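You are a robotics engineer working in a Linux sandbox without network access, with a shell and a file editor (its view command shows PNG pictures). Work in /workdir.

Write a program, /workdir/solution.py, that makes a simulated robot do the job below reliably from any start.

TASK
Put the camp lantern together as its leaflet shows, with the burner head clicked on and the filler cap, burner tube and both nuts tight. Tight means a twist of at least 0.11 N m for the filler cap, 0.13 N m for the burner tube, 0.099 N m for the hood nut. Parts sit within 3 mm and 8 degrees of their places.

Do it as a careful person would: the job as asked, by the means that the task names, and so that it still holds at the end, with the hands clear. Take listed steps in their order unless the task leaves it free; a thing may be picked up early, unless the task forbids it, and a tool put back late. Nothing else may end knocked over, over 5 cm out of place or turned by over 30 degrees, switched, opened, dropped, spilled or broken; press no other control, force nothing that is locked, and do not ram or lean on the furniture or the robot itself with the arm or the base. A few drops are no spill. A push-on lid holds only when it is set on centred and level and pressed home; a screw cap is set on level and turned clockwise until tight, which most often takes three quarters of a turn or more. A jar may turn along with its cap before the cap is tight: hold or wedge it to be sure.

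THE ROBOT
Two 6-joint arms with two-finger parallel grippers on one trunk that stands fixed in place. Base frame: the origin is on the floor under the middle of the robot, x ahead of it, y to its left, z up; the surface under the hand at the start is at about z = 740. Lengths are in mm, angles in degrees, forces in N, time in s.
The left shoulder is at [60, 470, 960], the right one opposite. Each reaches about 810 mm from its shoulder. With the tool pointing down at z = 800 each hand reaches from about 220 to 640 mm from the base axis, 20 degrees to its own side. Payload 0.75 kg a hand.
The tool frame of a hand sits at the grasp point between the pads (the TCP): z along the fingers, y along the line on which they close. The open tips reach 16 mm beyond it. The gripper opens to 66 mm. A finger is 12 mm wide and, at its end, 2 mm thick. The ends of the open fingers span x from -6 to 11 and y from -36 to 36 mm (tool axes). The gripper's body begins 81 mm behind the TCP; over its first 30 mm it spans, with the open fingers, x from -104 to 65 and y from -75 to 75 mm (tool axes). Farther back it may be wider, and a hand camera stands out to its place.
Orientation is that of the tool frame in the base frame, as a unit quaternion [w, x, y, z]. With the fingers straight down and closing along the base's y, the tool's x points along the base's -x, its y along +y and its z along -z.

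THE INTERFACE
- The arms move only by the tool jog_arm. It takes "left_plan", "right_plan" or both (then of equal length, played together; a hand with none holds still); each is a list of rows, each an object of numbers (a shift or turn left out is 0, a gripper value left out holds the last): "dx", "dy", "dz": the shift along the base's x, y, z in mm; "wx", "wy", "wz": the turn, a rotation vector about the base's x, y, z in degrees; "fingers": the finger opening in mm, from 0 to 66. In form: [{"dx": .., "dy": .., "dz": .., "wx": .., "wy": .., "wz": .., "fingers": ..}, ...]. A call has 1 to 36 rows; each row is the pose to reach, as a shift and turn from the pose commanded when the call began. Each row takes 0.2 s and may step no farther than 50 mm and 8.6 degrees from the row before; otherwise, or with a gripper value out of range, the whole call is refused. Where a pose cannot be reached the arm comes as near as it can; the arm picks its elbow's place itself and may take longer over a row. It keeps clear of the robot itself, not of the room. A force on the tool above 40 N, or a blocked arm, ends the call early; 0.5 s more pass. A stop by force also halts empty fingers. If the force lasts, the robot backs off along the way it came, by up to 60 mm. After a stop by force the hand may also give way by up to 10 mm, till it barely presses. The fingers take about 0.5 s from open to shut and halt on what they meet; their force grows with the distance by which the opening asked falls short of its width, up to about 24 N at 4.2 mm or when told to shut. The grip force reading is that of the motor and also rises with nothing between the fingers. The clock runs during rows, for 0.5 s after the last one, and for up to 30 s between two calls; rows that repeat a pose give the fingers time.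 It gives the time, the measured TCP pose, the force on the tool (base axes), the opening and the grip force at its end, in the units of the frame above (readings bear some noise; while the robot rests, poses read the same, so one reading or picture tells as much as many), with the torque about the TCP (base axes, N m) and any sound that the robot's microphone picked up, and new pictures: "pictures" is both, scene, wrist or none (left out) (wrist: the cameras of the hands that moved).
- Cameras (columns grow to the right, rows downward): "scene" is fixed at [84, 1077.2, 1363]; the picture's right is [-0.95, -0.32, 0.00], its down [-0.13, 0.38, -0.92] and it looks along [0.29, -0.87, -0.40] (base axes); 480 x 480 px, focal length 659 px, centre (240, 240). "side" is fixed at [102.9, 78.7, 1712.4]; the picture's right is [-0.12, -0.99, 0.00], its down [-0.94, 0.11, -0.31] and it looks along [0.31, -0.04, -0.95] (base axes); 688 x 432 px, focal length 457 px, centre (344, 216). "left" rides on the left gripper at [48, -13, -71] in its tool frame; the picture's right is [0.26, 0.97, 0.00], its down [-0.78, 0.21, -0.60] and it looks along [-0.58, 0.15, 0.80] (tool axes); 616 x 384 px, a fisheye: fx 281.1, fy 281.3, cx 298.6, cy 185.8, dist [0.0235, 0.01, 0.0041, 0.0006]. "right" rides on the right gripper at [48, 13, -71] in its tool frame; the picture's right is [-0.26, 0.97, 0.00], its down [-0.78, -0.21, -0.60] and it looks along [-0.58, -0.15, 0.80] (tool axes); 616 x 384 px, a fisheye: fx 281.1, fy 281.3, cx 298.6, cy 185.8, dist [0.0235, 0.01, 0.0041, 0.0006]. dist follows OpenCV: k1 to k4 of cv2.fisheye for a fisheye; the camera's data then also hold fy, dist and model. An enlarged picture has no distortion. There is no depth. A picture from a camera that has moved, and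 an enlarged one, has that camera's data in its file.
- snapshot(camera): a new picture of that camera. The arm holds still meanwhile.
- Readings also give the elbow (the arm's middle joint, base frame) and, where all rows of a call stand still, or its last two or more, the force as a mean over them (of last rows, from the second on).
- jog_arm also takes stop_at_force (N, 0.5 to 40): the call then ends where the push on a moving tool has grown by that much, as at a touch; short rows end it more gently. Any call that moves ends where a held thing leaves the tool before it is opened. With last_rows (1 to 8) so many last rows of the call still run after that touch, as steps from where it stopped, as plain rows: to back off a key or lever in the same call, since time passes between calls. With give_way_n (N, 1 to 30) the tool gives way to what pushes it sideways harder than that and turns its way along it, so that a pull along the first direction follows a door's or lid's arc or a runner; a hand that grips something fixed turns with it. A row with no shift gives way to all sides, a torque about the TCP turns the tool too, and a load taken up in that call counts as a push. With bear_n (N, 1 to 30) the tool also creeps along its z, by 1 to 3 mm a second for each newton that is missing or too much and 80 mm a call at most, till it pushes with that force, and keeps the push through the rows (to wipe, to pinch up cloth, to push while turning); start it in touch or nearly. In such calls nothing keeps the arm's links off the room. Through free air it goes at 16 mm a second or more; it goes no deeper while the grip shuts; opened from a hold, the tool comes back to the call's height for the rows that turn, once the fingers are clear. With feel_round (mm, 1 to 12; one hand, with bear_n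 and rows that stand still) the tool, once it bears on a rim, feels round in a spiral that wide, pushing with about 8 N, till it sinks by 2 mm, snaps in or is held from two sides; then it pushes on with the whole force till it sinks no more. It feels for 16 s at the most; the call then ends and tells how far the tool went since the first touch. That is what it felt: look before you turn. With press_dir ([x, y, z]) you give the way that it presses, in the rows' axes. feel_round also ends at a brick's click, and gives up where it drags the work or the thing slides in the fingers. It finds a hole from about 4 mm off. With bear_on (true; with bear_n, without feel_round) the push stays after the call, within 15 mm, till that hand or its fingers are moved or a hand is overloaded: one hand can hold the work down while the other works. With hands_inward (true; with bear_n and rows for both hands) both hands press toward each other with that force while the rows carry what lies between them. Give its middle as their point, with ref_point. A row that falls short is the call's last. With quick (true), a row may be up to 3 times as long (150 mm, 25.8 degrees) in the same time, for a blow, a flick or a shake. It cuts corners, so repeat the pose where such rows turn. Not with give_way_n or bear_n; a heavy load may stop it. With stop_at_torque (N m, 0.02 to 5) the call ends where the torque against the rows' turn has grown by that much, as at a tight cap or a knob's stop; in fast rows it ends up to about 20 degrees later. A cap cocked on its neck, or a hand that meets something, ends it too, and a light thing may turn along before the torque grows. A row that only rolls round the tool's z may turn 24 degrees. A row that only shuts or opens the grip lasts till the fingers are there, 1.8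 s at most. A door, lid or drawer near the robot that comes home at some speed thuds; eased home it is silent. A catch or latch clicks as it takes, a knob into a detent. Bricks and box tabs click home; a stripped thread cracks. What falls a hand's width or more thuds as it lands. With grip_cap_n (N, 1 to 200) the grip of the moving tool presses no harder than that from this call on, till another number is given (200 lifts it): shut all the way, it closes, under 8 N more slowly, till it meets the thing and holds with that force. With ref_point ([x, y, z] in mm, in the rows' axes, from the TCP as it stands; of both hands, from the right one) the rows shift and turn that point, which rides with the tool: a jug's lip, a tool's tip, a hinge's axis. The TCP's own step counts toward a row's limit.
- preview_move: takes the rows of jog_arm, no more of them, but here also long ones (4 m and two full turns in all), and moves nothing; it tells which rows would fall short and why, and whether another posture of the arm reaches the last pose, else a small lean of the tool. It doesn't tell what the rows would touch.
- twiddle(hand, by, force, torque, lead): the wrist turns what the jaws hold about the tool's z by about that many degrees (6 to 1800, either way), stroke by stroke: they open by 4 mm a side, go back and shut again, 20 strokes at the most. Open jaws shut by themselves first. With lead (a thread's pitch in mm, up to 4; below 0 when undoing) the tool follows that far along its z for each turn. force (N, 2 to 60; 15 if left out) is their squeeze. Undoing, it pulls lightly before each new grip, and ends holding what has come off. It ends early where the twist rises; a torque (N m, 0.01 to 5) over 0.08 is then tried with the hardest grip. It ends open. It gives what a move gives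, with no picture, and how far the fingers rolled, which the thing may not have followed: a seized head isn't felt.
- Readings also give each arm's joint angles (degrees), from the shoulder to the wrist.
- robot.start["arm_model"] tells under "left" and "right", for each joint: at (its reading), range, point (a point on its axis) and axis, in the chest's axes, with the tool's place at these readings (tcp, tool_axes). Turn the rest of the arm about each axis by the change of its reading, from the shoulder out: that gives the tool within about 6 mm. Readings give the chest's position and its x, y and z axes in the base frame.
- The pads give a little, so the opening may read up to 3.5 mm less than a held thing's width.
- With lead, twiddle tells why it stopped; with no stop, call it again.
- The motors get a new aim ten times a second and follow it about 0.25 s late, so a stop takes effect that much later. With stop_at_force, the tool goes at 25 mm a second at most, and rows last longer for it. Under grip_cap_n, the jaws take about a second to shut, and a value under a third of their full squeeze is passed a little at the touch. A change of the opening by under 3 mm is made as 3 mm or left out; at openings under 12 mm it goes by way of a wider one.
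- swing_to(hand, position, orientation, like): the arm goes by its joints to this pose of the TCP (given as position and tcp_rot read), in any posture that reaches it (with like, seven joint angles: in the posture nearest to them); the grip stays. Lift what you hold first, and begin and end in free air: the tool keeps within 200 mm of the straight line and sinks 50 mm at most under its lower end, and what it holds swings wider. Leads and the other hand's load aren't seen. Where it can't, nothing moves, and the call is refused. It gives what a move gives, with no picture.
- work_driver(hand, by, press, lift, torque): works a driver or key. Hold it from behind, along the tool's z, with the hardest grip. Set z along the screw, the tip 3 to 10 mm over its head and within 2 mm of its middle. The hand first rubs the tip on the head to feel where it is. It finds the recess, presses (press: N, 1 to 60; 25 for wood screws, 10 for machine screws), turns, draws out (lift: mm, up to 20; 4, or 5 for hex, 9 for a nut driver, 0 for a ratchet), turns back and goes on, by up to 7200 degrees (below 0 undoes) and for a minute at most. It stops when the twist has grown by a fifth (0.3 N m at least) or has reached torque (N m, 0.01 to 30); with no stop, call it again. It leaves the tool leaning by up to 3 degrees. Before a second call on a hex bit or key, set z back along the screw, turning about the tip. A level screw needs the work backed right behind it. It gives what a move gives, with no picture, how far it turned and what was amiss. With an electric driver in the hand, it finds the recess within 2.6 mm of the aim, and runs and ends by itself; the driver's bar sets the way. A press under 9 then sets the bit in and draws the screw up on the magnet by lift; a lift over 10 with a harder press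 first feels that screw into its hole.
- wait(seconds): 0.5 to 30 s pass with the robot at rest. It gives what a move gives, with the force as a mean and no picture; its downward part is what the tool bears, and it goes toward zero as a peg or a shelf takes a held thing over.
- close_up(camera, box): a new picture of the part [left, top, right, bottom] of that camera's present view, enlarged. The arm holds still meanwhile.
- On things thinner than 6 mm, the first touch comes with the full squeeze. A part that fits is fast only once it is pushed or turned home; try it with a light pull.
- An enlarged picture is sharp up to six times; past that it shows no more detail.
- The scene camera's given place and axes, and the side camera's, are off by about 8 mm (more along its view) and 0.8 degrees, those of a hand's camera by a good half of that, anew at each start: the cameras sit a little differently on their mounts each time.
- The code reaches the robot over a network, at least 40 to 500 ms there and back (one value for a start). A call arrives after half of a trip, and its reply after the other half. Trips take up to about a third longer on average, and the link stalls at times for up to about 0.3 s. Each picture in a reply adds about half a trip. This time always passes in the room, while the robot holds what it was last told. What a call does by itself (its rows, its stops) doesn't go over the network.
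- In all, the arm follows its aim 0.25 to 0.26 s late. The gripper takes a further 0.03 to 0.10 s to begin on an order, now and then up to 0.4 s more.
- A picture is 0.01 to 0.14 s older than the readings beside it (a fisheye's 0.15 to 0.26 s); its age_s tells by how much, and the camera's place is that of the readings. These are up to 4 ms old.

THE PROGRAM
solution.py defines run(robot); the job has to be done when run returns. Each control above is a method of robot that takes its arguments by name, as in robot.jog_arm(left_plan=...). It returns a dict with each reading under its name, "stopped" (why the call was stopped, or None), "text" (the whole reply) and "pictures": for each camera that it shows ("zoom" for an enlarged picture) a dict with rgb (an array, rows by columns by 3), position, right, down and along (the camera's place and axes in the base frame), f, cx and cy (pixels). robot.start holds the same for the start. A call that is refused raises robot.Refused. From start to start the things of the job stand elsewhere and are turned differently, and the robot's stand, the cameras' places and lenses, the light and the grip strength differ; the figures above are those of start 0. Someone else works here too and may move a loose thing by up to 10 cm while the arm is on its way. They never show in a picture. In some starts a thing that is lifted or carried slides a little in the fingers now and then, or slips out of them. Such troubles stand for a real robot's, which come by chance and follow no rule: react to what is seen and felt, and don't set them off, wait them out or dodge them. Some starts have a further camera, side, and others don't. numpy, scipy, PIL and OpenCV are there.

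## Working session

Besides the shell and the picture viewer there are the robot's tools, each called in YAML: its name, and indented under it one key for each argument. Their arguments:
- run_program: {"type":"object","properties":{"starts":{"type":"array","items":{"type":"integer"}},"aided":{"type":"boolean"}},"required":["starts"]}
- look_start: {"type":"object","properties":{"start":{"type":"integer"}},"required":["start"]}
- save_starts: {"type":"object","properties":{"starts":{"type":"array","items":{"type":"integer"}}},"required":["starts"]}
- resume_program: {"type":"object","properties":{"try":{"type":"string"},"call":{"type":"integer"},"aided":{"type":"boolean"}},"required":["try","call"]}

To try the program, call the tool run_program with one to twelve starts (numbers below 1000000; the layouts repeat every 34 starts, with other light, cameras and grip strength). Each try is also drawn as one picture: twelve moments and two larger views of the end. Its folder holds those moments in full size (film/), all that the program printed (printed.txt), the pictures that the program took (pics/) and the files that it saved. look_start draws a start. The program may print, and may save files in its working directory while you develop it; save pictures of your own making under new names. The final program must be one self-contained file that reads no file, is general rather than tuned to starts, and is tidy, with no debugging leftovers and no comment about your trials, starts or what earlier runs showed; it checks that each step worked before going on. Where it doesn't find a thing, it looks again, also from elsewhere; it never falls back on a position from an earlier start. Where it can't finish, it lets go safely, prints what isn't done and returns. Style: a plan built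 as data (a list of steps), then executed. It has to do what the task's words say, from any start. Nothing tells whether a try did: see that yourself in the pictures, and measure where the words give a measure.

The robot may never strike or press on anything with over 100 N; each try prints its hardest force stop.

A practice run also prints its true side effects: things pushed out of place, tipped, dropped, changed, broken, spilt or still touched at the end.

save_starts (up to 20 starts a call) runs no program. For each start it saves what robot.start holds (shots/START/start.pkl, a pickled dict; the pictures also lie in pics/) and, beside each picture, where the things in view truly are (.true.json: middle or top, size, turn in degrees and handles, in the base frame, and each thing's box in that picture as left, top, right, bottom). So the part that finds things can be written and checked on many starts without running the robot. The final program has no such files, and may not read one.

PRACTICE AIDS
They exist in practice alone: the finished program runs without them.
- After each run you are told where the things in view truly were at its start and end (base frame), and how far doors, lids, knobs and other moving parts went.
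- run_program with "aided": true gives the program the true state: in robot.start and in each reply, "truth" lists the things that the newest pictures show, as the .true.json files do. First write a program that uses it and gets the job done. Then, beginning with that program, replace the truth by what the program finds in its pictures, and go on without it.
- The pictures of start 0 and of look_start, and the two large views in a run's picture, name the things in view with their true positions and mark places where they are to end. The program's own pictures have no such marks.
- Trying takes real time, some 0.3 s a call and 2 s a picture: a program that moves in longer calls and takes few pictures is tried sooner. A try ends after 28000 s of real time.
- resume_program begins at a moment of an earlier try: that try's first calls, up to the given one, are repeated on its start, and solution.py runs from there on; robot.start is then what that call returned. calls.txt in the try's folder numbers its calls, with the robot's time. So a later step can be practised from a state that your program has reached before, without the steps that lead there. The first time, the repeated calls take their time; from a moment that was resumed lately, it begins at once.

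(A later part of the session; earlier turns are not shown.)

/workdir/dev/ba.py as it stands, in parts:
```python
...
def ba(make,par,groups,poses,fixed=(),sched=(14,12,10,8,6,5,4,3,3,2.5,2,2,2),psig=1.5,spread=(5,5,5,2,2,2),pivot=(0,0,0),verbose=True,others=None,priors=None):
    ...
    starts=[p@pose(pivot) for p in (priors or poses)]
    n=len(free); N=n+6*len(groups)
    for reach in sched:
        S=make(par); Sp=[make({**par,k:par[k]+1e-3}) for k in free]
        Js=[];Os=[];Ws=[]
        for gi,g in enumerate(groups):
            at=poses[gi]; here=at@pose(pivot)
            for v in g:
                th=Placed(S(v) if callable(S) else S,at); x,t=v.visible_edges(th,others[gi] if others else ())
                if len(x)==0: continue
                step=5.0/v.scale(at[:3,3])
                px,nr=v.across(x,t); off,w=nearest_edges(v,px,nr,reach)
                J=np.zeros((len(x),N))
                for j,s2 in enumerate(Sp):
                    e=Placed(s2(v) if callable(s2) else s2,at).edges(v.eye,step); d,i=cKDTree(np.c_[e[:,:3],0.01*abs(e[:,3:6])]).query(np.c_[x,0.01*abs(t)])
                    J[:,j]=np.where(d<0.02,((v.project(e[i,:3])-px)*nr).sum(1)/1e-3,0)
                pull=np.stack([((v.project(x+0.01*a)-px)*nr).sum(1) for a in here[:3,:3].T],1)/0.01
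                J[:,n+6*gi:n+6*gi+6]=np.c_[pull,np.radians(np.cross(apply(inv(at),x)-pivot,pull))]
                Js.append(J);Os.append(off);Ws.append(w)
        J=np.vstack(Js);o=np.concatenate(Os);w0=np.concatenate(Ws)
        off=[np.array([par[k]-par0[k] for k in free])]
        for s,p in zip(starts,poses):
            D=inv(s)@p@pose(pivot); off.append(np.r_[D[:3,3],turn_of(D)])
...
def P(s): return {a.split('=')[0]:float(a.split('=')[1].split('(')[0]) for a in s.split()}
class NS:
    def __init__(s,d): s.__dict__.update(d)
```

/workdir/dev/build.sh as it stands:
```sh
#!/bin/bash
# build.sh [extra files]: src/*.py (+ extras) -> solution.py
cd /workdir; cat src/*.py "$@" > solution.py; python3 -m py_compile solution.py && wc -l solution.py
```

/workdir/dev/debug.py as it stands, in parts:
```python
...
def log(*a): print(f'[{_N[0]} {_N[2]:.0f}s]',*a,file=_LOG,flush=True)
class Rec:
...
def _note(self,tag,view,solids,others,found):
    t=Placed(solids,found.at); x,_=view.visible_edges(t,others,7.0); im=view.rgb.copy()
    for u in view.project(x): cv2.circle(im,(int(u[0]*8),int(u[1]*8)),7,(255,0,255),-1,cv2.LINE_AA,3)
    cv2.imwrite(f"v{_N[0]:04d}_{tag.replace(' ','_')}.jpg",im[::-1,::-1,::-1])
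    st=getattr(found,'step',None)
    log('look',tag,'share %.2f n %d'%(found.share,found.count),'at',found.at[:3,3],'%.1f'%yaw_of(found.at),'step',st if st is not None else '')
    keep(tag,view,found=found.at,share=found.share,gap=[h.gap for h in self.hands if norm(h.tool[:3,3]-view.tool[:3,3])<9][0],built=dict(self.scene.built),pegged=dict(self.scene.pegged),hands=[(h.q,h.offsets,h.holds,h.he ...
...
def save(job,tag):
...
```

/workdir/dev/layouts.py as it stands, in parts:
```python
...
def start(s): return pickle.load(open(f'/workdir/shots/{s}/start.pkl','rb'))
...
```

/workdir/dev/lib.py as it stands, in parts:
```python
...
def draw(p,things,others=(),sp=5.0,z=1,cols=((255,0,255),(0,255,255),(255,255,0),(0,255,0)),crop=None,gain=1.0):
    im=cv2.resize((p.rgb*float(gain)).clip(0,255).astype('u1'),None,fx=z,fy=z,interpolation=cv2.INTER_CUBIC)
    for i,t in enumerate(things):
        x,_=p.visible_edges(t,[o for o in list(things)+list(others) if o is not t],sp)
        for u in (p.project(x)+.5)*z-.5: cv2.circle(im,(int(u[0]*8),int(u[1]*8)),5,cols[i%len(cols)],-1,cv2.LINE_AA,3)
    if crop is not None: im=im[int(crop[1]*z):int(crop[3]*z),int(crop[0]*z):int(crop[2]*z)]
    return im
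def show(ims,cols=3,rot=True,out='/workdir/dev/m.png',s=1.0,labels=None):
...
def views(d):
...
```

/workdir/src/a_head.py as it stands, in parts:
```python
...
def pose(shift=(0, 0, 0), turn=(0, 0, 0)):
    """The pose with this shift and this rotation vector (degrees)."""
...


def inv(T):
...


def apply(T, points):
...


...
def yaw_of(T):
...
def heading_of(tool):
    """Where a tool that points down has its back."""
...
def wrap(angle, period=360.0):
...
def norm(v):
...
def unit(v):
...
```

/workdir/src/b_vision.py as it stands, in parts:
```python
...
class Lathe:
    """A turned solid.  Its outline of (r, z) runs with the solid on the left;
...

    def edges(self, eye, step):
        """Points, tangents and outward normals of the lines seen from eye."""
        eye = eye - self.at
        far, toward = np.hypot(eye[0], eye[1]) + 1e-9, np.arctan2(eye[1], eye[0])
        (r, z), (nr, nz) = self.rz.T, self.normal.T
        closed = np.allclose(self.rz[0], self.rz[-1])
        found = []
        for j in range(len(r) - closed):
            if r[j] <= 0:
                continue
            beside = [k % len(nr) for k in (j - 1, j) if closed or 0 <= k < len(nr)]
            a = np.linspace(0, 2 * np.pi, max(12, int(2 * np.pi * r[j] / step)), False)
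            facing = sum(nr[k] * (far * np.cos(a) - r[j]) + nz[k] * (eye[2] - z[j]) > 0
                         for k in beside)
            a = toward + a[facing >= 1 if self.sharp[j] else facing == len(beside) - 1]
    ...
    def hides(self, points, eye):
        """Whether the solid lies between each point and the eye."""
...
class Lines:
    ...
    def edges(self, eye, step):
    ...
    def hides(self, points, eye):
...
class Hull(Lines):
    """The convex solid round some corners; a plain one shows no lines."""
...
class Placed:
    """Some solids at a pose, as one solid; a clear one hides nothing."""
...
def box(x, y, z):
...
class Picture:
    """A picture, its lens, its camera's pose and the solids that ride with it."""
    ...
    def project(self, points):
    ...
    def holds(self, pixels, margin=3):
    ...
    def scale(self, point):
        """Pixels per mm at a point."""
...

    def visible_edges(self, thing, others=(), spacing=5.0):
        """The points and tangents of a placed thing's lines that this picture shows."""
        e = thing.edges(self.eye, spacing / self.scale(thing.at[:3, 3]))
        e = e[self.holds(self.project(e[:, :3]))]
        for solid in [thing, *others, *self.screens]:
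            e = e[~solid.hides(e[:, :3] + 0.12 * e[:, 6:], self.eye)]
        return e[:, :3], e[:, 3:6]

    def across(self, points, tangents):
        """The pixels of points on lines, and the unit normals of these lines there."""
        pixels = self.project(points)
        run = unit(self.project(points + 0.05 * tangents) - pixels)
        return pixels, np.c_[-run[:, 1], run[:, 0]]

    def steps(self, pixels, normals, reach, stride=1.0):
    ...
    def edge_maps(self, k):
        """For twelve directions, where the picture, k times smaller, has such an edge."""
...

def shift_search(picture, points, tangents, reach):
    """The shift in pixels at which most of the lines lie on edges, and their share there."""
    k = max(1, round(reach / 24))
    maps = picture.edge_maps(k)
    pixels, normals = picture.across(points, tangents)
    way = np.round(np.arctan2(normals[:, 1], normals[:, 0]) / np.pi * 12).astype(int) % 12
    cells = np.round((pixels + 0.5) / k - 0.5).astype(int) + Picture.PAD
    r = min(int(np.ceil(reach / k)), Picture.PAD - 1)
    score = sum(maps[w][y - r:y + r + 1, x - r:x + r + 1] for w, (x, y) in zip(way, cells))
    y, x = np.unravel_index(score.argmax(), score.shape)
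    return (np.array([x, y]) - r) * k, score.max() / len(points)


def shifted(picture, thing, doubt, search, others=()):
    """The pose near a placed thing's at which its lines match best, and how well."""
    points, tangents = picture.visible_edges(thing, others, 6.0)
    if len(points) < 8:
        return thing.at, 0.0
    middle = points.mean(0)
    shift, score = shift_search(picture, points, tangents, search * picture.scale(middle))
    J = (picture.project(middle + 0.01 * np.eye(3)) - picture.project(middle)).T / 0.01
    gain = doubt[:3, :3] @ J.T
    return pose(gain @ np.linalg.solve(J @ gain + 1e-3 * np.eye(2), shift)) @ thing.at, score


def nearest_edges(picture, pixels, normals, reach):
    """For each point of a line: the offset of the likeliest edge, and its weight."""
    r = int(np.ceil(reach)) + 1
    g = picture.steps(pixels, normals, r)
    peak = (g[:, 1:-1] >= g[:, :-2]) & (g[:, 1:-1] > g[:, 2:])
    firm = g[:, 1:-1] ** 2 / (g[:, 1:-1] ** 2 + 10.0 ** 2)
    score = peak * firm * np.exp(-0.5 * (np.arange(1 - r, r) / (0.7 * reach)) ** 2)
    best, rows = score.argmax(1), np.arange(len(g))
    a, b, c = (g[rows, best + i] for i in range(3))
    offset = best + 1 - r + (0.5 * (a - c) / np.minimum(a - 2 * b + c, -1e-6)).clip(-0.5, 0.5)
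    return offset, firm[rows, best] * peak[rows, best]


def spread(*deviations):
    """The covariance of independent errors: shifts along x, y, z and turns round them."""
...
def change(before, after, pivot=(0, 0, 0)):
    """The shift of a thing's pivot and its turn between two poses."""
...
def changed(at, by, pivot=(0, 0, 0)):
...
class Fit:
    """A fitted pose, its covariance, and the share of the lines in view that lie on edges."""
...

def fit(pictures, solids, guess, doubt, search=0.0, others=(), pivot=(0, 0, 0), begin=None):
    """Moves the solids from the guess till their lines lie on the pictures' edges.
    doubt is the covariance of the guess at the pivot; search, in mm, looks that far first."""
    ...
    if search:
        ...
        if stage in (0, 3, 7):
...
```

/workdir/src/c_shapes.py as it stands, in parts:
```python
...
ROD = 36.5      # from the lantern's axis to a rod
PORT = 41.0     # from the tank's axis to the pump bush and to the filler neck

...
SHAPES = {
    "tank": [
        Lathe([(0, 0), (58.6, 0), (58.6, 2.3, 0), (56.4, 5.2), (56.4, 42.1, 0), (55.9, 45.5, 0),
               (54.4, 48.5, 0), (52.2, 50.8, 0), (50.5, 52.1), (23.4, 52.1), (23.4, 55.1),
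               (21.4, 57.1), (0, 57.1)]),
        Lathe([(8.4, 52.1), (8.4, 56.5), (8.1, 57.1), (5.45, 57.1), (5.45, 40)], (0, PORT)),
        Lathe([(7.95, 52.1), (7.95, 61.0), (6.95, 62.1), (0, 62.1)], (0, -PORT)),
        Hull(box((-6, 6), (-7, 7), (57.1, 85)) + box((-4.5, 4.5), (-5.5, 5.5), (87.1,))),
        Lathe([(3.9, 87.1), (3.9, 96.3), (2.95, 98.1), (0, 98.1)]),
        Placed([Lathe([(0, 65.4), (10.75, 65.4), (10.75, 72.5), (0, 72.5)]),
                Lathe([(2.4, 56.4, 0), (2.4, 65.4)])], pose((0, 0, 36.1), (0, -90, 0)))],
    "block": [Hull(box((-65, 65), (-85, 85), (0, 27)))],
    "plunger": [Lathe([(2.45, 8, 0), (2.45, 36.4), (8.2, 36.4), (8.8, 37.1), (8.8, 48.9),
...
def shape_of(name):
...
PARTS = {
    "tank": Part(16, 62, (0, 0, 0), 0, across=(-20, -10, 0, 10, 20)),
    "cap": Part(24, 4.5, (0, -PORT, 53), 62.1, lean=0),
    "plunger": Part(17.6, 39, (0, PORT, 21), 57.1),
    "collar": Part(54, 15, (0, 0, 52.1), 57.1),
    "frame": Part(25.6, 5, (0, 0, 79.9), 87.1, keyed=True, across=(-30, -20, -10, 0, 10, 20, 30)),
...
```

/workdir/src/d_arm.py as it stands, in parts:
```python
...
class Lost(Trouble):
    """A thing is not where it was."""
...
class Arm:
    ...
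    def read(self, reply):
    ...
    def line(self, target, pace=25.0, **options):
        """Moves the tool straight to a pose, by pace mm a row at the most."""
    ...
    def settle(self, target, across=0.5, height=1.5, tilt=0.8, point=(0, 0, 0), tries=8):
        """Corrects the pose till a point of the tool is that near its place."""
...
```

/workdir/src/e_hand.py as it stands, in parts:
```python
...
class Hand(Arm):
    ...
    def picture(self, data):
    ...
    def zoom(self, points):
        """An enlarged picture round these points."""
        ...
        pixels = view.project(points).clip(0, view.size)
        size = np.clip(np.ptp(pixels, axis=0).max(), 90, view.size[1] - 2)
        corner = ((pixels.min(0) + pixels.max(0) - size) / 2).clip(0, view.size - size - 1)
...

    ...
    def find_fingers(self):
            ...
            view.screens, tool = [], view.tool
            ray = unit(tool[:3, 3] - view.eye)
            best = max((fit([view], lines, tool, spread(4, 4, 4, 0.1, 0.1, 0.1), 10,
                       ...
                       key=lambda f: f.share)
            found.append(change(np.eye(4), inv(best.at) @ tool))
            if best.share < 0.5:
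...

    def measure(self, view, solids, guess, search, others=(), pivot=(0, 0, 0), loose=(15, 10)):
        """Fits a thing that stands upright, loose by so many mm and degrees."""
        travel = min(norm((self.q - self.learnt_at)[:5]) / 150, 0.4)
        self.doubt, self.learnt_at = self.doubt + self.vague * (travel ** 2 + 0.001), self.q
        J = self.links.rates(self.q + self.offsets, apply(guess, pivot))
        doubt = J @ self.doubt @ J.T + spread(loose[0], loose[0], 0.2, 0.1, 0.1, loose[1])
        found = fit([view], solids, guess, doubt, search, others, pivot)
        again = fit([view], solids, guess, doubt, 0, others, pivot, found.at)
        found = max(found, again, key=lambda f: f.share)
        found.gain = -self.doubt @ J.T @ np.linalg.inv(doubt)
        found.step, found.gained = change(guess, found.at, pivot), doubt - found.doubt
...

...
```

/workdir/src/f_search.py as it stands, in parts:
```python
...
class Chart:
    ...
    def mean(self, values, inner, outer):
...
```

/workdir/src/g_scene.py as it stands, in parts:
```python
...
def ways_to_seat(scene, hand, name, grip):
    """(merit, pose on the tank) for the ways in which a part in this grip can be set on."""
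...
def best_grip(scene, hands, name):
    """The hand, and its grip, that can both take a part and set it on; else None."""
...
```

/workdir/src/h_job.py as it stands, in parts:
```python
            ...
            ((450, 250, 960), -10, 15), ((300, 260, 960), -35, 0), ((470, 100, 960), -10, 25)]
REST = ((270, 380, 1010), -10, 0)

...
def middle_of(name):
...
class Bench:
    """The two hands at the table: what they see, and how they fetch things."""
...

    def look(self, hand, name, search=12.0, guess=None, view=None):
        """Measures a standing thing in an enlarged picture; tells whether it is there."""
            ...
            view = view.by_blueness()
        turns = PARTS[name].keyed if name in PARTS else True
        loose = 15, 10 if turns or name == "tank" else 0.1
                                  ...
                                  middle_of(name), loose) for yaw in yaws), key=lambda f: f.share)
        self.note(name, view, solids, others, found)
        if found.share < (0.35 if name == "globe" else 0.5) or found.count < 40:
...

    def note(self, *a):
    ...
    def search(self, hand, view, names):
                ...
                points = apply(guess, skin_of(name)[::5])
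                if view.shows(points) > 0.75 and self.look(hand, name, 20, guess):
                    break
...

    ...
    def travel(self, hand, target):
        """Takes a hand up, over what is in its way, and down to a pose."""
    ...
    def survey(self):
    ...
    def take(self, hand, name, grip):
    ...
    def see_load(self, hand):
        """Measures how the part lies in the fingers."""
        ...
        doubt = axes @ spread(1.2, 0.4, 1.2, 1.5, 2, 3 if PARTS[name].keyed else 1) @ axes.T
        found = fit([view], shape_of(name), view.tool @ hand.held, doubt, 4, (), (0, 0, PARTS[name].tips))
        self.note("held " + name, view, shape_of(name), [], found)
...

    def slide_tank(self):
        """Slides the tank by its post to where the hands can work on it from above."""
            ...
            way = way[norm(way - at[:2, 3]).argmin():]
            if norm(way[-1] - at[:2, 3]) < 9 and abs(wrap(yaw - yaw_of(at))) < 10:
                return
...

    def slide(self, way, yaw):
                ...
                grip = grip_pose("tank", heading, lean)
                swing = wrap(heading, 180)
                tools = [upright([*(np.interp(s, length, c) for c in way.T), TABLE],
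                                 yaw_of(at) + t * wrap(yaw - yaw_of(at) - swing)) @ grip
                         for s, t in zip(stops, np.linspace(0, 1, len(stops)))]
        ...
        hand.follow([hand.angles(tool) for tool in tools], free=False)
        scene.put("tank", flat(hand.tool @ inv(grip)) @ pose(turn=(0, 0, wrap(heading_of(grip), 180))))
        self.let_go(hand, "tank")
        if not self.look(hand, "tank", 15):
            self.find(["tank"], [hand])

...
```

View /workdir/dev/m.png

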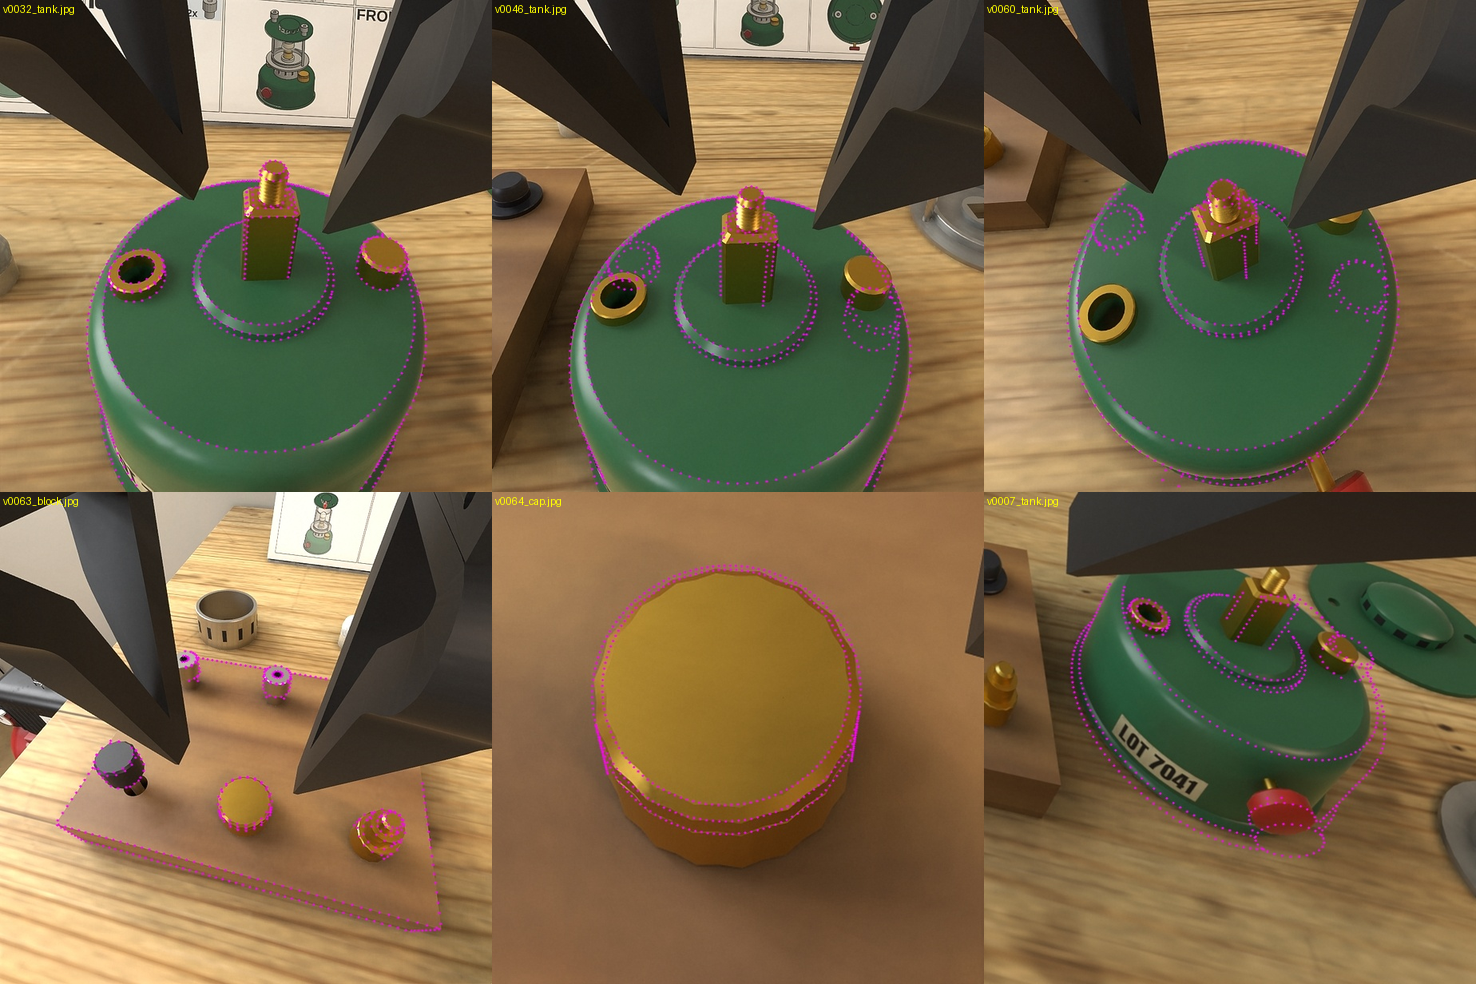

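```bash
cd /workdir; python3 - <<'E'
s=open('/workdir/src/b_vision.py').read()
s=s.replace('''    def edges(self, eye, step):
        eye = apply(inv(self.at), eye)
        found = [s.edges(eye, step) for s in self.solids if self.lines]
        found = np.vstack(found + [np.zeros((0, 9))]).reshape(-1, 3, 3) @ self.at[:3, :3].T
        found[:, 0] += self.at[:3, 3]
        return found.reshape(-1, 9)
''','''    def outlines(self, eye, step):
        """The edges of each simple solid in it."""
        eye, found = apply(inv(self.at), eye), []
        for solid in self.solids if self.lines else []:
            found += (solid.outlines(eye, step) if isinstance(solid, Placed)
                      else [solid.edges(eye, step)])
        return [np.c_[apply(self.at, e[:, :3]), e[:, 3:6] @ self.at[:3, :3].T,
                      e[:, 6:] @ self.at[:3, :3].T] for e in found]
''')
i=s.index('    def visible_edges');j=s.index('    def across')
s=s[:i]+'''    def visible_edges(self, thing, others=(), spacing=5.0):
        """The points and tangents of a placed thing's lines that this picture shows,
        and weights that give its small features their due."""
        lines = thing.outlines(self.eye, spacing / self.scale(thing.at[:3, 3]))
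        e = np.vstack([np.c_[line, np.full(len(line), k)] for k, line in enumerate(lines)])
        e = e[self.holds(self.project(e[:, :3]))]
        for solid in [thing, *others, *self.screens]:
            clear = e[:, :3] + 0.12 * e[:, 6:9] + 0.6 * unit(self.eye - e[:, :3])
            e = e[~solid.hides(clear, self.eye)]
        owner = e[:, 9].astype(int)
        weights = np.bincount(owner).clip(25)[owner] ** -0.5
        return e[:, :3], e[:, 3:6], weights / max(weights.sum(), 1e-9)

'''+s[j:]
i=s.index('def shift_search');j=s.index('def nearest_edges')
s=s[:i]+'''def shifted(picture, thing, doubt, search, others=()):
    """The pose within search mm of a placed thing's at which its lines match best,
    and how well they do."""
    points, tangents, weights = picture.visible_edges(thing, others, 7.0)
    if len(points) < 8:
        return 0.0, thing.at
    middle = points.mean(0)
    reach = search * picture.scale(middle)
    k = max(1, round(reach / 24))
    r, maps = int(reach / k) + 1, picture.edge_maps(k)
    pixels, normals = picture.across(points, tangents)
    ways = np.round(np.arctan2(normals[:, 1], normals[:, 0]) / np.pi * 12).astype(int) % 12
    cells = np.round((pixels + 0.5) / k - 0.5).astype(int) + Picture.PAD
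    score = sum(weight * maps[way][y - r:y + r + 1, x - r:x + r + 1]
                for weight, way, (x, y) in zip(weights, ways, cells))
    shift = (np.array(np.unravel_index(score.argmax(), score.shape))[::-1] - r) * k
    J = (picture.project(middle + 0.01 * np.eye(3)) - picture.project(middle)).T / 0.01
    gain = doubt[:3, :3] @ J.T
    return score.max(), pose(gain @ np.linalg.solve(J @ gain + 1e-3 * np.eye(2), shift)) @ thing.at


'''+s[j:]
i=s.index('def fit(')
s=s[:i]+'''def refine(view, solids, at, guess, doubt, others, pivot):
    """Moves the solids from a pose till their lines lie on the picture's edges."""
    stiff = np.linalg.inv(doubt)
    for stage, reach in enumerate((9, 7, 6, 5, 4, 3, 3, 2.5, 2.5, 2.5)):
        if stage in (0, 3, 7):
            x, t, due = view.visible_edges(Placed(solids, at), others)
            x, t = apply(inv(at), x), t @ at[:3, :3]
        if len(x) < 12:
            return Fit(at, doubt)
        points = apply(at, x)
        pixels, normals = view.across(points, t @ at[:3, :3].T)
        offset, firm = nearest_edges(view, pixels, normals, reach)
        pull = np.stack([((view.project(points + 0.01 * a) - pixels) * normals).sum(1)
                         for a in np.eye(3)], 1) / 0.01
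        J = np.c_[pull, np.radians(np.cross(points - apply(at, pivot), pull))]
        weight = firm * due * min(len(x), 40) / ((0.35 * reach) ** 2 + (0.15 * norm(pull)) ** 2)
        off, move = change(guess, at, pivot), np.zeros(6)
        for _ in range(4):
            w = weight / (1 + ((offset - J @ move) / (0.35 * reach)) ** 2)
            left = np.linalg.inv(J.T * w @ J + stiff)
            move = left @ (J.T * w @ offset - stiff @ off)
        at = changed(at, move, pivot)
    return Fit(at, left, due @ (firm * (abs(offset - J @ move) < 1.7)), len(x))


def fit(view, solids, guess, doubt, search, others=(), pivot=(0, 0, 0), yaws=(0,)):
    """The pose of the solids that matches a picture best.  doubt is the covariance of the
    guess at the pivot; the search goes so many mm to all sides, and through these yaws."""
    ray = unit(apply(guess, pivot) - view.eye)
    vague = (ray @ np.linalg.inv(doubt[:3, :3]) @ ray) ** -0.5
    depths = np.arange(-2.4, 2.5, 1.2 if vague > 2 else 2.4) * vague if vague > 0.8 else [0]
    starts = [shifted(view, Placed(solids, pose(depth * ray) @ guess @ pose(turn=(0, 0, yaw))),
                      doubt, search, others) for depth in depths for yaw in yaws]
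    starts = [at for _, at in sorted(starts, key=lambda start: -start[0])[:3]]
    fits = [refine(view, solids, at, guess, doubt, others, pivot) for at in starts]
    best = max(fits, key=lambda f: f.share)
    return refine(view, solids, best.at, guess, doubt, others, pivot)
'''
open('/workdir/src/b_vision.py','w').write(s)
s=open('/workdir/src/e_hand.py').read()
i=s.index('            ray = unit(tool');j=s.index('            found.append(change')
s=s[:i]+'''            best = fit(view, lines, tool, spread(4, 4, 4, 0.1, 0.1, 0.1), 12)
'''+s[j:]
i=s.index('    def measure');j=s.index('        travel = min')
s=s[:i]+'''    def measure(self, view, solids, guess, search, others, pivot, yaws):
        """Fits a thing that stands upright; a round one is given no yaws."""
'''+s[j:]
s=s.replace('''spread(loose[0], loose[0], 0.2, 0.1, 0.1, loose[1])
        found = fit([view], solids, guess, doubt, search, others, pivot)
        again = fit([view], solids, guess, doubt, 0, others, pivot, found.at)
        found = max(found, again, key=lambda f: f.share)
''','''spread(60, 60, 0.2, 0.1, 0.1, 300 if len(yaws) else 0.1)
        found = fit(view, solids, guess, doubt, search, others, pivot, yaws if len(yaws) else [0])
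''')
s=s.replace('''        size = np.clip(np.ptp(pixels, axis=0).max(), 90, view.size[1] - 2)''','''        least = max(90, view.size[0] * view.scale(np.mean(points, 0)) / 8)
        size = min(max(np.ptp(pixels, axis=0).max(), least), view.size[1] - 2)''')
open('/workdir/src/e_hand.py','w').write(s)
s=open('/workdir/src/h_job.py').read()
i=s.index('        turns = PARTS[name].keyed');j=s.index('        self.note(name, view')
s=s[:i]+'''        period = PERIODS.get(name, 0)
        yaws = np.arange(0, period, 12) if guess is not None else (-swing, 0, swing)[swing == 0::1 + (swing == 0) * 2]
        if name == "block":
            yaws = [0]
        found = hand.measure(view, solids, at, search, others, middle_of(name), yaws if period else ())
'''+s[j:]
s=s.replace("def look(self, hand, name, search=12.0, guess=None, view=None):","def look(self, hand, name, search=12.0, guess=None, view=None, swing=0):")
s=s.replace('''REST = (''','''PERIODS = {"tank": 360, "block": 360, "frame": 180, "hood": 180}     # of the things that aren't round
REST = (''')
s=s.replace("found = fit([view], shape_of(name), view.tool","found = fit(view, shape_of(name), view.tool")
s=s.replace('''                swing = wrap(heading, 180)
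''','').replace("wrap(yaw - yaw_of(at) - swing)","wrap(yaw - yaw_of(at))").replace(' @ pose(turn=(0, 0, wrap(heading_of(grip), 180))))',')')
s=s.replace('self.look(hand, "tank", 15)','self.look(hand, "tank", 15, swing=12)')
open('/workdir/src/h_job.py','w').write(s)
for f in ('/workdir/dev/debug.py','/workdir/dev/lib.py'):
    s=open(f).read().replace('x,_=view.visible','x,_,_=view.visible').replace('x,_=p.visible','x,_,_=p.visible');open(f,'w').write(s)
s=open('/workdir/dev/ba.py').read().replace('x,t=v.visible_edges','x,t,_=v.visible_edges').replace("e=Placed(s2(v) if callable(s2) else s2,at).edges(v.eye,step)","e=np.vstack(Placed(s2(v) if callable(s2) else s2,at).outlines(v.eye,step))")
open('/workdir/dev/ba.py','w').write(s)
E
cd dev; cat > b1.py <<'E'
from ba import *
import time
V=[v for s in(9,23) for v in views(f'/workdir/runs/016_start{s}') if v.tag=='tank' and v.share>.45]
G=[];poses=[]
for v in V:
    t=time.time();f=fit(v,SHAPES['tank'],v.found,spread(5,5,1,.5,.5,300),4,(),(0,0,50),np.arange(-48,49,12))
    if f.share>.55: G.append([v]);poses.append(f.at)
    print('%d %.2f %.0f %.1fs'%(v.call,f.share,yaw_of(f.at),time.time()-t),end=' | ')
def tank(d):
    p=NS(d);return [
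        Lathe([(0,0),(p.R0,0),(p.R0,p.z0,0),(p.R,p.z1),(p.R,p.s0,0),(p.R-.3*p.c/2,p.s0+(p.T-p.s0)*.35,0),(p.R-p.c*.35,p.s0+(p.T-p.s0)*.68,0),(p.R-p.c*.7,p.s0+(p.T-p.s0)*.9,0),(p.R-p.c,p.T),(p.b,p.T),(p.b,p.b1),(p.b2,p.B),(0,p.B)]),
        Lathe([(p.u,p.T),(p.u,p.u1),(p.u2,p.U),(p.ui,p.U),(p.ui,40)],(0,p.P)),
        Lathe([(p.n,p.T),(p.n,p.n1),(p.n2,p.N),(0,p.N)],(0,-p.P)),
        Hull(box((-p.x,p.x),(-p.y,p.y),(p.B,p.p1))+box((-p.x2,p.x2),(-p.y2,p.y2),(p.p2,))),
        Lathe([(p.t,p.p2),(p.t,p.t1),(p.t2,p.H),(0,p.H)]),
        Placed([Lathe([(0,p.k0),(p.k,p.k0),(p.k,p.k1),(0,p.k1)]),Lathe([(2.4,56.4,0),(2.4,p.k0)])],pose((0,0,p.kz),(0,-90,0)))]
par=P('R0=58.6 z0=2.3 R=56.4 z1=5.2 s0=42.1 c=5.9 T=52 b=23.4 b1=55.1 b2=21.4 B=57.1 u=8.4 u1=56.5 u2=8.1 U=57.1 ui=5.45 P=41 n=7.95 n1=61 n2=6.95 N=62.1 x=6 y=7.5 p1=85 x2=4.5 y2=6 p2=87.1 t=3.9 t1=96.3 t2=2.95 H=98 k0=65.4 k=10.75 k1=72.5 kz=36.1')
print(len(G))
par,poses=ba(tank,par,G[:16],poses[:16],fixed=('T','H'),pivot=(0,0,50),sched=(8,6,5,4,3,3,2.5,2,2))
show([draw(G[k][0],[Placed(tank(par),poses[k])],sp=7) for k in(2,6,9)],3,s=.8)
E
python3 b1.py
```

```text
7 0.78 -4 0.6s | 30 0.83 -3 0.6s | 32 0.83 -2 0.6s | 46 0.82 -2 0.6s | 49 0.57 2 0.6s | 60 0.55 24 0.6s | 36 0.73 -2 0.8s | 39 0.73 -1 0.6s | 41 0.73 -1 0.6s | 49 0.74 -0 0.6s | 52 0.52 -4 0.6s | 60 0.69 20 0.6s | 66 0.78 20 0.6s | 69 0.69 20 0.6s | 71 0.69 20 0.6s | 82 0.71 4 0.6s | 88 0.76 4 0.6s | 91 0.70 4 0.6s | 100 0.72 -0 0.6s | 106 0.77 -0 0.7s | 109 0.72 -0 0.6s | 122 0.72 -0 0.6s | 128 0.76 -0 0.6s | 131 0.71 -0 0.6s | 143 0.72 -0 0.6s | 149 0.76 -0 0.7s | 152 0.71 -0 0.6s | 165 0.71 -1 0.6s | 171 0.76 -1 0.7s | 174 0.72 -0 0.6s | 186 0.73 -0 0.7s | 192 0.76 -0 0.6s | 195 0.71 -0 0.6s | 205 0.71 -0 0.6s | 211 0.77 -0 0.7s | 214 0.71 -0 0.6s | 227 0.70 -0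 0.6s | 233 0.76 -0 0.6s | 37
share 0.77 R0=58.92(0.09) z0=1.90(0.63) R=56.60 z1=4.87(0.19) s0=41.50(0.20) c=5.91 b=23.46 b1=54.85 b2=21.52 B=56.90 u=8.35 u1=56.13(0.13) u2=8.34 U=56.82(0.09) ui=5.43 P=41.15 n=7.98 n1=60.82(0.11) n2=7.03 N=62.06(0.11) x=5.90 y=7.93 p1=84.85(0.10) x2=4.64 y2=6.49 p2=87.34(0.10) t=3.95 t1=96.33(0.13) t2=2.97 k0=65.61(0.12) k=10.87(0.09) k1=70.79(0.17) kz=35.82(0.22)
```

View /workdir/dev/m.png

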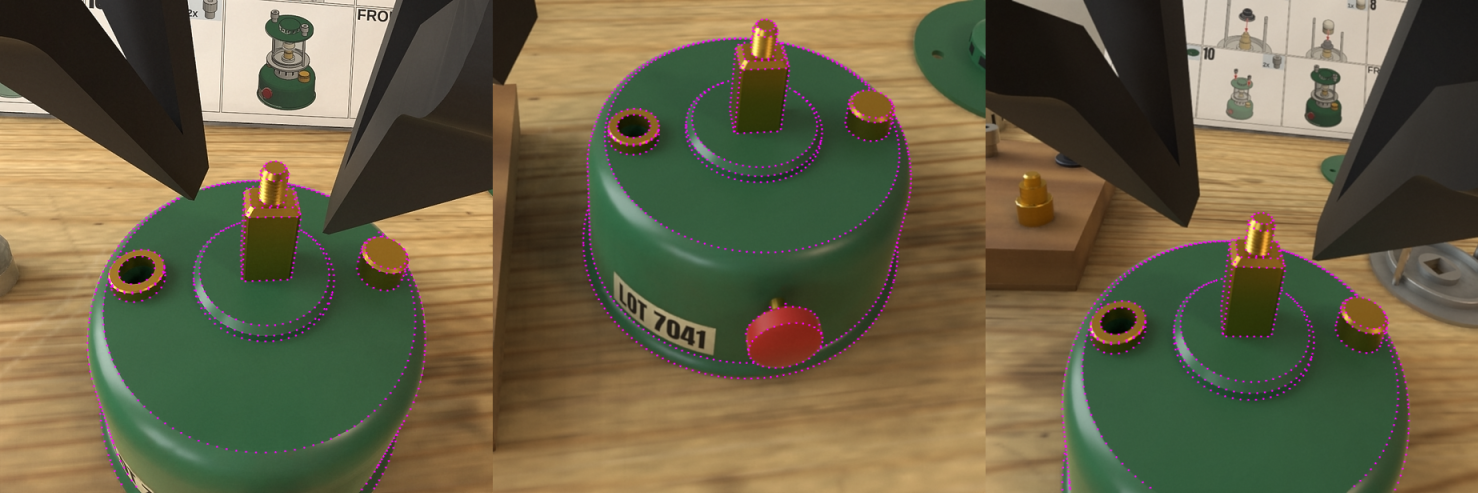

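```bash
cd /workdir; python3 - <<'E'
s=open('/workdir/src/c_shapes.py').read()
i=s.index('    "tank": [');j=s.index('    "block"')
s=s[:i]+'''    "tank": [
        Lathe([(0, 0), (58.8, 0), (58.8, 2, 0), (56.5, 4.9), (56.5, 41.5, 0), (55.6, 45.2, 0),
               (54.4, 48.6, 0), (52.4, 51, 0), (50.6, 52), (23.45, 52), (23.45, 54.9),
               (21.5, 57), (0, 57)]),
        Lathe([(8.35, 52), (8.35, 56.9), (5.45, 56.9), (5.45, 40)], (0, PORT)),
        Lathe([(8, 52), (8, 60.9), (7, 62), (0, 62)], (0, -PORT)),
        Hull(box((-5.95, 5.95), (-7.95, 7.95), (57, 84.9)) + box((-4.6, 4.6), (-6.5, 6.5), (87.3,))),
        Lathe([(3.95, 87.3), (3.95, 96.3), (2.95, 98), (0, 98)]),
        Placed([Lathe([(0, 65.5), (10.9, 65.5), (10.9, 71), (0, 71)]),
                Lathe([(2.4, 56.4, 0), (2.4, 65.5)])], pose((0, 0, 35.9), (0, -90, 0)))],
'''+s[j:]
s=s.replace("PORT = 41.0 ","PORT = 41.1 ")
open('/workdir/src/c_shapes.py','w').write(s)
s=open('/workdir/src/b_vision.py').read()
i=s.index('def fit(')
s=s[:i]+'''def fit(view, solids, guess, doubt, search, others=(), pivot=(0, 0, 0), yaws=()):
    """The pose of the solids that matches a picture best.  doubt is the covariance of the
    guess at the pivot; the search goes so many mm to all sides, and through these yaws."""
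    def likeliest(poses, reach, count):
        starts = [shifted(view, Placed(solids, at), doubt, reach, others) for at in poses]
        return [at for _, at in sorted(starts, key=lambda start: -start[0])[:count]]

    def best(starts):
        return max((refine(view, solids, at, guess, doubt, others, pivot) for at in starts),
                   key=lambda f: f.share)

    def turned(at, angles):
        return [at @ pose(turn=(0, 0, angle)) for angle in angles]

    ray = unit(apply(guess, pivot) - view.eye)
    vague = (ray @ np.linalg.inv(doubt[:3, :3]) @ ray) ** -0.5
    depths = np.arange(-2.4, 2.5, 1.2 if vague > 2 else 2.4) * vague if vague > 0.8 else [0]
    starts = likeliest(turned(guess, yaws), search, 2) if len(yaws) > 1 else [guess]
    found = best(likeliest([pose(d * ray) @ at for d in depths for at in starts], search, 3))
    nearby = likeliest(turned(found.at, (-6, -3, 3, 6)), 1.5, 1) if len(yaws) else []
    return best([found.at, *nearby])
'''
open('/workdir/src/b_vision.py','w').write(s)
s=open('/workdir/src/e_hand.py').read()
s=s.replace("pivot, yaws if len(yaws) else [0])","pivot, yaws)")
open('/workdir/src/e_hand.py','w').write(s)
s=open('/workdir/src/h_job.py').read()
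i=s.index('        period = PERIODS');j=s.index('        self.note(name, view')
s=s[:i]+'''        swing = min(swing, SWINGS.get(name, -1))
        found = hand.measure(view, solids, at, search, others, middle_of(name),
                             np.arange(-swing, swing + 1, 10) if swing >= 0 else ())
'''+s[j:]
s=s.replace('''PERIODS = {"tank": 360, "block": 360, "frame": 180, "hood": 180}     # of the things that aren't round''','''SWINGS = {"tank": 180, "block": 10, "frame": 90, "hood": 90}     # of the things that aren't round''')
s=s.replace("self.look(hand, name, 20, guess):","self.look(hand, name, 25, guess, swing=180):").replace("swing=12","swing=20")
s+='''
    def line_up(self, hand, name):
        """Brings a held part over its seat; gives its pose on the tank."""
        scene, part = self.scene, PARTS[name]
        grip = inv(hand.held)
        _, seat = max(ways_to_seat(scene, hand, name, grip), key=lambda way: way[0])

        def tool(height):
            return scene.at("tank") @ pose((0, 0, height - seat[2, 3])) @ seat @ inv(hand.held)

        self.travel(hand, tool(part.entry + 22))
        if not self.look(hand, "tank", 12):
            raise Lost("tank")
        self.see_load(hand)
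        hand.line(tool(part.entry + 8), 6)
        self.look(hand, "tank", 3)
        hand.line(tool(part.entry + 3), 3)
        hand.settle(tool(part.entry + 3), point=hand.held[:3, 3])
        return seat
'''
open('/workdir/src/h_job.py','w').write(s)
E
cat >> dev/debug.py <<'E'
def state(job,h,tag=''):
    at=inv(job.scene.at('tank'))@h.tool@(h.held if h.held is not None else np.eye(4))
    log(tag,'foot',at[:3,3],'tilt',at[:2,2]*57.3,'yaw %.1f'%yaw_of(at),'F',h.force,'T',h.torque,'gap',h.gap,'lag',h.aim-h.q)
def shot(job,h,tag,r=45):
    v=h.zoom(apply(h.tool,np.array(box((-r,r),(-r,r),(16,)))*.7)); cv2.imwrite(f"v{_N[0]:04d}_{tag}.jpg",v.rgb[::-1,::-1,::-1])
E
cat > dev/x3.py <<'E'
def run(robot):
    robot=Rec(robot); job=Bench(robot)
    try:
        job.survey(); save(job,'survey')
        job.slide_tank(); save(job,'slid')
        hand,grip=best_grip(job.scene,job.hands,'cap')
        job.take(hand,'cap',grip); save(job,'cap')
        job.line_up(hand,'cap'); state(job,hand); save(job,'over')
        hand.read(robot.jog_arm(left_plan=[{}]*3,bear_n=8,feel_round=4)); state(job,hand); shot(job,hand,'on'); save(job,'on')
    except Exception: log(_tb.format_exc()); print(_tb.format_exc()[-300:])
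E
dev/build.sh dev/debug.py dev/x3.py
```

```text
1426 solution.py
```

run_program:
  starts: [9,23]

```text
start 9: the program ran to its end; ended at 61 s after 41 calls; force stops 0; side effects: none; picture: runs/017_start9/film.png
truly, at the start (base frame, mm): pump plunger middle [387.0, 280.0, 770.0], turned -91.0 degrees; slotted collar middle [563.0, 283.0, 754.0], turned -79.0 degrees; lantern frame middle [465.0, -99.0, 782.0], turned -88.0 degrees; hard mantle middle [572.0, 169.0, 754.0], turned -120.0 degrees; glass globe middle [462.0, -222.0, 774.0], turned -80.0 degrees; lantern hood middle [633.0, -164.0, 748.0], turned -85.0 degrees; filler cap middle [387.0, 222.0, 774.0], turned -91.0 degrees; burner tube middle [386.0, 164.0, 781.0], turned -91.0 degrees; burner head middle [462.0, 163.0, 774.0], turned -91.0 degrees; hood nut middle [463.0, 279.0, 777.0], turned -91.0 degrees; hood nut middle [463.0, 221.0, 777.0], turned -91.0 degrees; drilled parts block middle [425.0, 221.0, 757.0], turned -91.0 degrees; lantern tank middle [523.0, 50.0, 789.0], turned -90.0 degrees
truly, at the end (base frame, mm): pump plunger middle [387.0, 280.0, 770.0], turned -91.0 degrees; slotted collar middle [563.0, 283.0, 754.0], turned -79.0 degrees; lantern frame middle [465.0, -99.0, 782.0], turned -88.0 degrees; hard mantle middle [572.0, 169.0, 754.0], turned -120.0 degrees; glass globe middle [462.0, -222.0, 774.0], turned -80.0 degrees; lantern hood middle [633.0, -164.0, 748.0], turned -85.0 degrees; filler cap middle [387.0, 222.0, 774.0], turned -91.0 degrees; burner tube middle [386.0, 164.0, 781.0], turned -91.0 degrees; burner head middle [462.0, 163.0, 774.0], turned -91.0 degrees; hood nut middle [463.0, 279.0, 777.0], turned -91.0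 degrees; hood nut middle [463.0, 221.0, 777.0], turned -91.0 degrees; lantern tank middle [386.0, 28.0, 789.0], turned -17.0 degrees; drilled parts block middle [425.0, 221.0, 757.0], turned -91.0 degrees; friction plate middle [460.0, -388.0, 754.0], turned -76.0 degrees; long plate rest middle [460.0, -460.0, 746.0], turned -90.0 degrees; friction plate middle [460.0, -532.0, 754.0], turned -90.0 degrees
.let_go(hand, "tank")
    ~~~~~~~~~~~^^^^^^^^^^^^^^
  File "solution.py", line 1341, in let_go
    hand.line(hand.tool @ pose((0, 0, -38)), 10)
    ~~~~~~~~~^^^^^^^^^^^^^^^^^^^^^^^^^^^^^^^^^^^
  File "solution.py", line 688, in line
    raise Trouble("out of reach")
<run_path>.Trouble: out of reach

start 23: the program ran to its end; ended at 35 s after 29 calls; force stops 0; side effects: none; picture: runs/017_start23/film.png
truly, at the start (base frame, mm): pump plunger middle [482.0, 226.0, 770.0], turned -89.0 degrees; slotted collar middle [668.0, 239.0, 754.0], turned -80.0 degrees; lantern frame middle [480.0, -137.0, 782.0], turned -71.0 degrees; hard mantle middle [668.0, 116.0, 754.0], turned -68.0 degrees; glass globe middle [591.0, -295.0, 774.0], turned -62.0 degrees; lantern hood middle [621.0, -148.0, 748.0], turned -96.0 degrees; filler cap middle [483.0, 168.0, 774.0], turned -89.0 degrees; burner tube middle [484.0, 110.0, 781.0], turned -89.0 degrees; burner head middle [560.0, 112.0, 774.0], turned -89.0 degrees; hood nut middle [558.0, 228.0, 777.0], turned -89.0 degrees; hood nut middle [559.0, 170.0, 777.0], turned -89.0 degrees; drilled parts block middle [521.0, 169.0, 757.0], turned -89.0 degrees; lantern tank middle [523.0, 0.0, 789.0], turned -90.0 degrees
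truly, at the end (base frame, mm): pump plunger middle [482.0, 226.0, 770.0], turned -89.0 degrees; slotted collar middle [668.0, 239.0, 754.0], turned -80.0 degrees; lantern frame middle [480.0, -137.0, 782.0], turned -71.0 degrees; hard mantle middle [668.0, 116.0, 754.0], turned -68.0 degrees; glass globe middle [591.0, -295.0, 774.0], turned -62.0 degrees; lantern hood middle [621.0, -148.0, 748.0], turned -96.0 degrees; filler cap middle [483.0, 168.0, 774.0], turned -89.0 degrees; burner tube middle [484.0, 110.0, 781.0], turned -89.0 degrees; burner head middle [560.0, 112.0, 774.0], turned -89.0 degrees; hood nut middle [558.0, 228.0, 777.0], turned -89.0 degrees; hood nut middle [559.0, 170.0, 777.0], turned -89.0 degrees; drilled parts block middle [521.0, 169.0, 757.0], turned -89.0 degrees; lantern tank middle [523.0, 0.0, 789.0], turned -90.0 degrees; friction plate middle [460.0, -438.0, 754.0], turned -76.0 degrees; long plate rest middle [460.0, -510.0, 746.0], turned -90.0 degrees; friction plate middle [605.0, -438.0, 754.0], turned -62.0 degrees
Traceback (most recent call last):
  File "solution.py", line 1421, in run
    job.slide_tank(); save(job,'slid')
    ~~~~~~~~~~~~~~^^
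  File "solution.py", line 1301, in slide_tank
    self.put_aside(name, way)
    ^^^^^^^^^^^^^^
AttributeError: 'Bench' object has no attribute 'put_aside'
```

```bash
cd /workdir; for s in 9 23; do grep -E 'look|fingers|stopped' runs/017_start$s/out.txt | cut -c1-120; echo; done; tail -12 runs/017_start9/replies.txt | cut -c1-300
```

```text
[5 6s] fingers left True [-0.06 -4.88  1.44]
[7 6s] look tank share 0.63 n 768 at [520.06  46.08 735.42] -178.2 step [  17.04  -12.52   -4.6     0.98    1.98 -178.21
[8 6s] look block share 0.43 n 818 at [514.52 268.02 740.05] 173.5 step [ 2.02 -9.48  0.05 -0.   -0.02 -1.54]
[9 6s] look block share 0.29 n 737 at [484.65 146.66 739.86] 45.5 step [-27.84   4.16  -0.14   0.02   0.06  10.52]
[10 6s] look hood share 0.71 n 306 at [ 599.69 -182.18  743.2 ] -1.5 step [  9.55 -24.66   3.2   -0.12  -0.95  -1.54]
[11 6s] look frame share 0.79 n 417 at [442.09 -96.75 739.35] -3.0 step [ -0.64 -11.87  -0.65   0.16  -0.3   -3.05]
[12 6s] look collar share 0.86 n 548 at [571.44 272.71 742.46] -0.3 step [-6.16 -4.86  2.46  0.29 -0.37 -0.33]
[13 6s] look mantle share 0.87 n 143 at [569.41 158.83 739.95] 0.0 step [-3.09 -3.67 -0.05  0.03  0.    0.03]
[14 6s] look globe share 0.10 n 404 at [658.08 338.99 740.01] 0.0 step [-39.41 -16.02   0.01   0.01   0.     0.02]
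[15 6s] look globe share 0.09 n 402 at [787.77 334.24 740.14] -0.1 step [  0.25 -18.26   0.14  -0.    -0.03  -0.14]
[16 6s] look globe share 0.08 n 449 at [708.78 335.99 739.97] -0.0 step [-28.72 -21.51  -0.03   0.     0.    -0.05]
[21 24s] fingers right True [-1.65 -1.14 -0.21]
[23 24s] look globe share 0.69 n 527 at [ 457.43 -233.77  735.36] -1.1 step [-16.47   6.54  -4.65  -0.55   1.84  -1.11]
[26 30s] look block share 0.81 n 862 at [428.51 211.96 737.42] -3.8 step [ 0.96 -0.19 -2.58 -1.48 -0.19  1.24]
[30 41s] look tank share 0.72 n 801 at [527.32  49.37 742.08] 178.2 step [ 7.76 11.48  2.07  0.75 -0.36 -2.32]
[32 44s] look tank share 0.69 n 891 at [527.44  47.24 740.12] 179.3 step [-0.1   0.02  0.12  0.04  0.01  0.06]

[5 7s] fingers left True [-0.49  2.94 -2.52]
[7 7s] look tank share 0.53 n 654 at [520.87   6.54 729.51] -177.0 step [  29.66  -24.56  -10.52   -2.27    2.04 -176.95
[8 7s] look block share 0.43 n 807 at [536.1  174.84 740.75] -1.8 step [23.58 -0.17  0.75  0.04 -0.06 -1.77]
[9 7s] look block share 0.27 n 988 at [625.18 161.46 739.89] -81.2 step [32.69 -6.04 -0.11 -0.    0.02 -1.21]
[10 7s] look hood share 0.44 n 211 at [ 610.34 -135.81  739.15] 18.1 step [ 55.36 -48.34  -0.85   0.21   0.1   18.08]
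[11 7s] look frame share 0.61 n 400 at [ 471.1  -119.33  739.4 ] 17.3 step [ 8.55 -4.51 -0.6   0.23 -0.11 17.31]
[12 7s] look collar share 0.50 n 434 at [697.75 242.28 740.98] 0.2 step [37.71  2.27  0.98  0.03 -0.15  0.16]
[13 7s] look collar share 0.09 n 544 at [594.15 222.33 739.9 ] -0.1 step [-30.85 -12.67  -0.1   -0.     0.02  -0.07]
[14 7s] look mantle share 0.51 n 117 at [682.95 117.76 742.72] 0.6 step [32.87 -4.76  2.72  0.11 -0.34  0.62]
[15 7s] look globe share 0.41 n 99 at [ 557.14 -267.91  739.6 ] -0.0 step [ 22.14 -47.96  -0.4    0.09  -0.01  -0.02]
[20 24s] fingers right True [-4.53 -6.25 -1.73]
[22 24s] look hood share 0.88 n 471 at [ 614.19 -167.48  732.77] -4.8 step [11.9   2.98 -7.25 -3.32  1.35 -4.76]
[23 24s] look collar share 0.34 n 269 at [ 582.43 -421.51  739.96] -0.3 step [ 19.94 -14.01  -0.04   0.     0.06  -0.25]
[24 24s] look collar share 0.32 n 403 at [ 448.27 -443.97  739.87] 0.0 step [ 10.77 -36.47  -0.13   0.01  -0.02   0.03]
[25 24s] look collar share 0.26 n 476 at [ 448.43 -384.28  740.05] 0.1 step [-24.08  20.72   0.05   0.    -0.01   0.06]
[28 32s] look block share 0.80 n 898 at [522.93 161.87 746.75] -3.1 step [-4.56 -0.76  6.75  0.55  0.05  1.91]
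[29 32s] look collar share 0.81 n 418 at [679.93 214.34 739.45] 0.0 step [-7.51 -8.16 -0.55  0.02  0.21  0.01]

right_position: [266.3, -378.7, 1019.6]
right_tcp_rot: [-0.013, -0.083, 0.996, 0.012]
right_contact_force: [1.9, 1.0, -0.3]
right_mean force: [2.33, 0.8, -0.02]
right_torque: [0.0, -0.01, -0.02]
right_finger_gap: 65.9
right_grip_force: 0.1
right_joint angles: [22.2, -24.1, 0.0, 121.6, 1.8, 83.6, 12.5]
right_elbow: [-3.0, -495.9, 1257.9]
left joints allow a turn about the tool's z of: [290.0, -50.0]
chest position: [0.0, 0.2, 960.0]
chest axes: [[1.0, 0.0, 0.0], [0.0, 1.0, 0.0], [0.0, 0.0, 1.0]]
```

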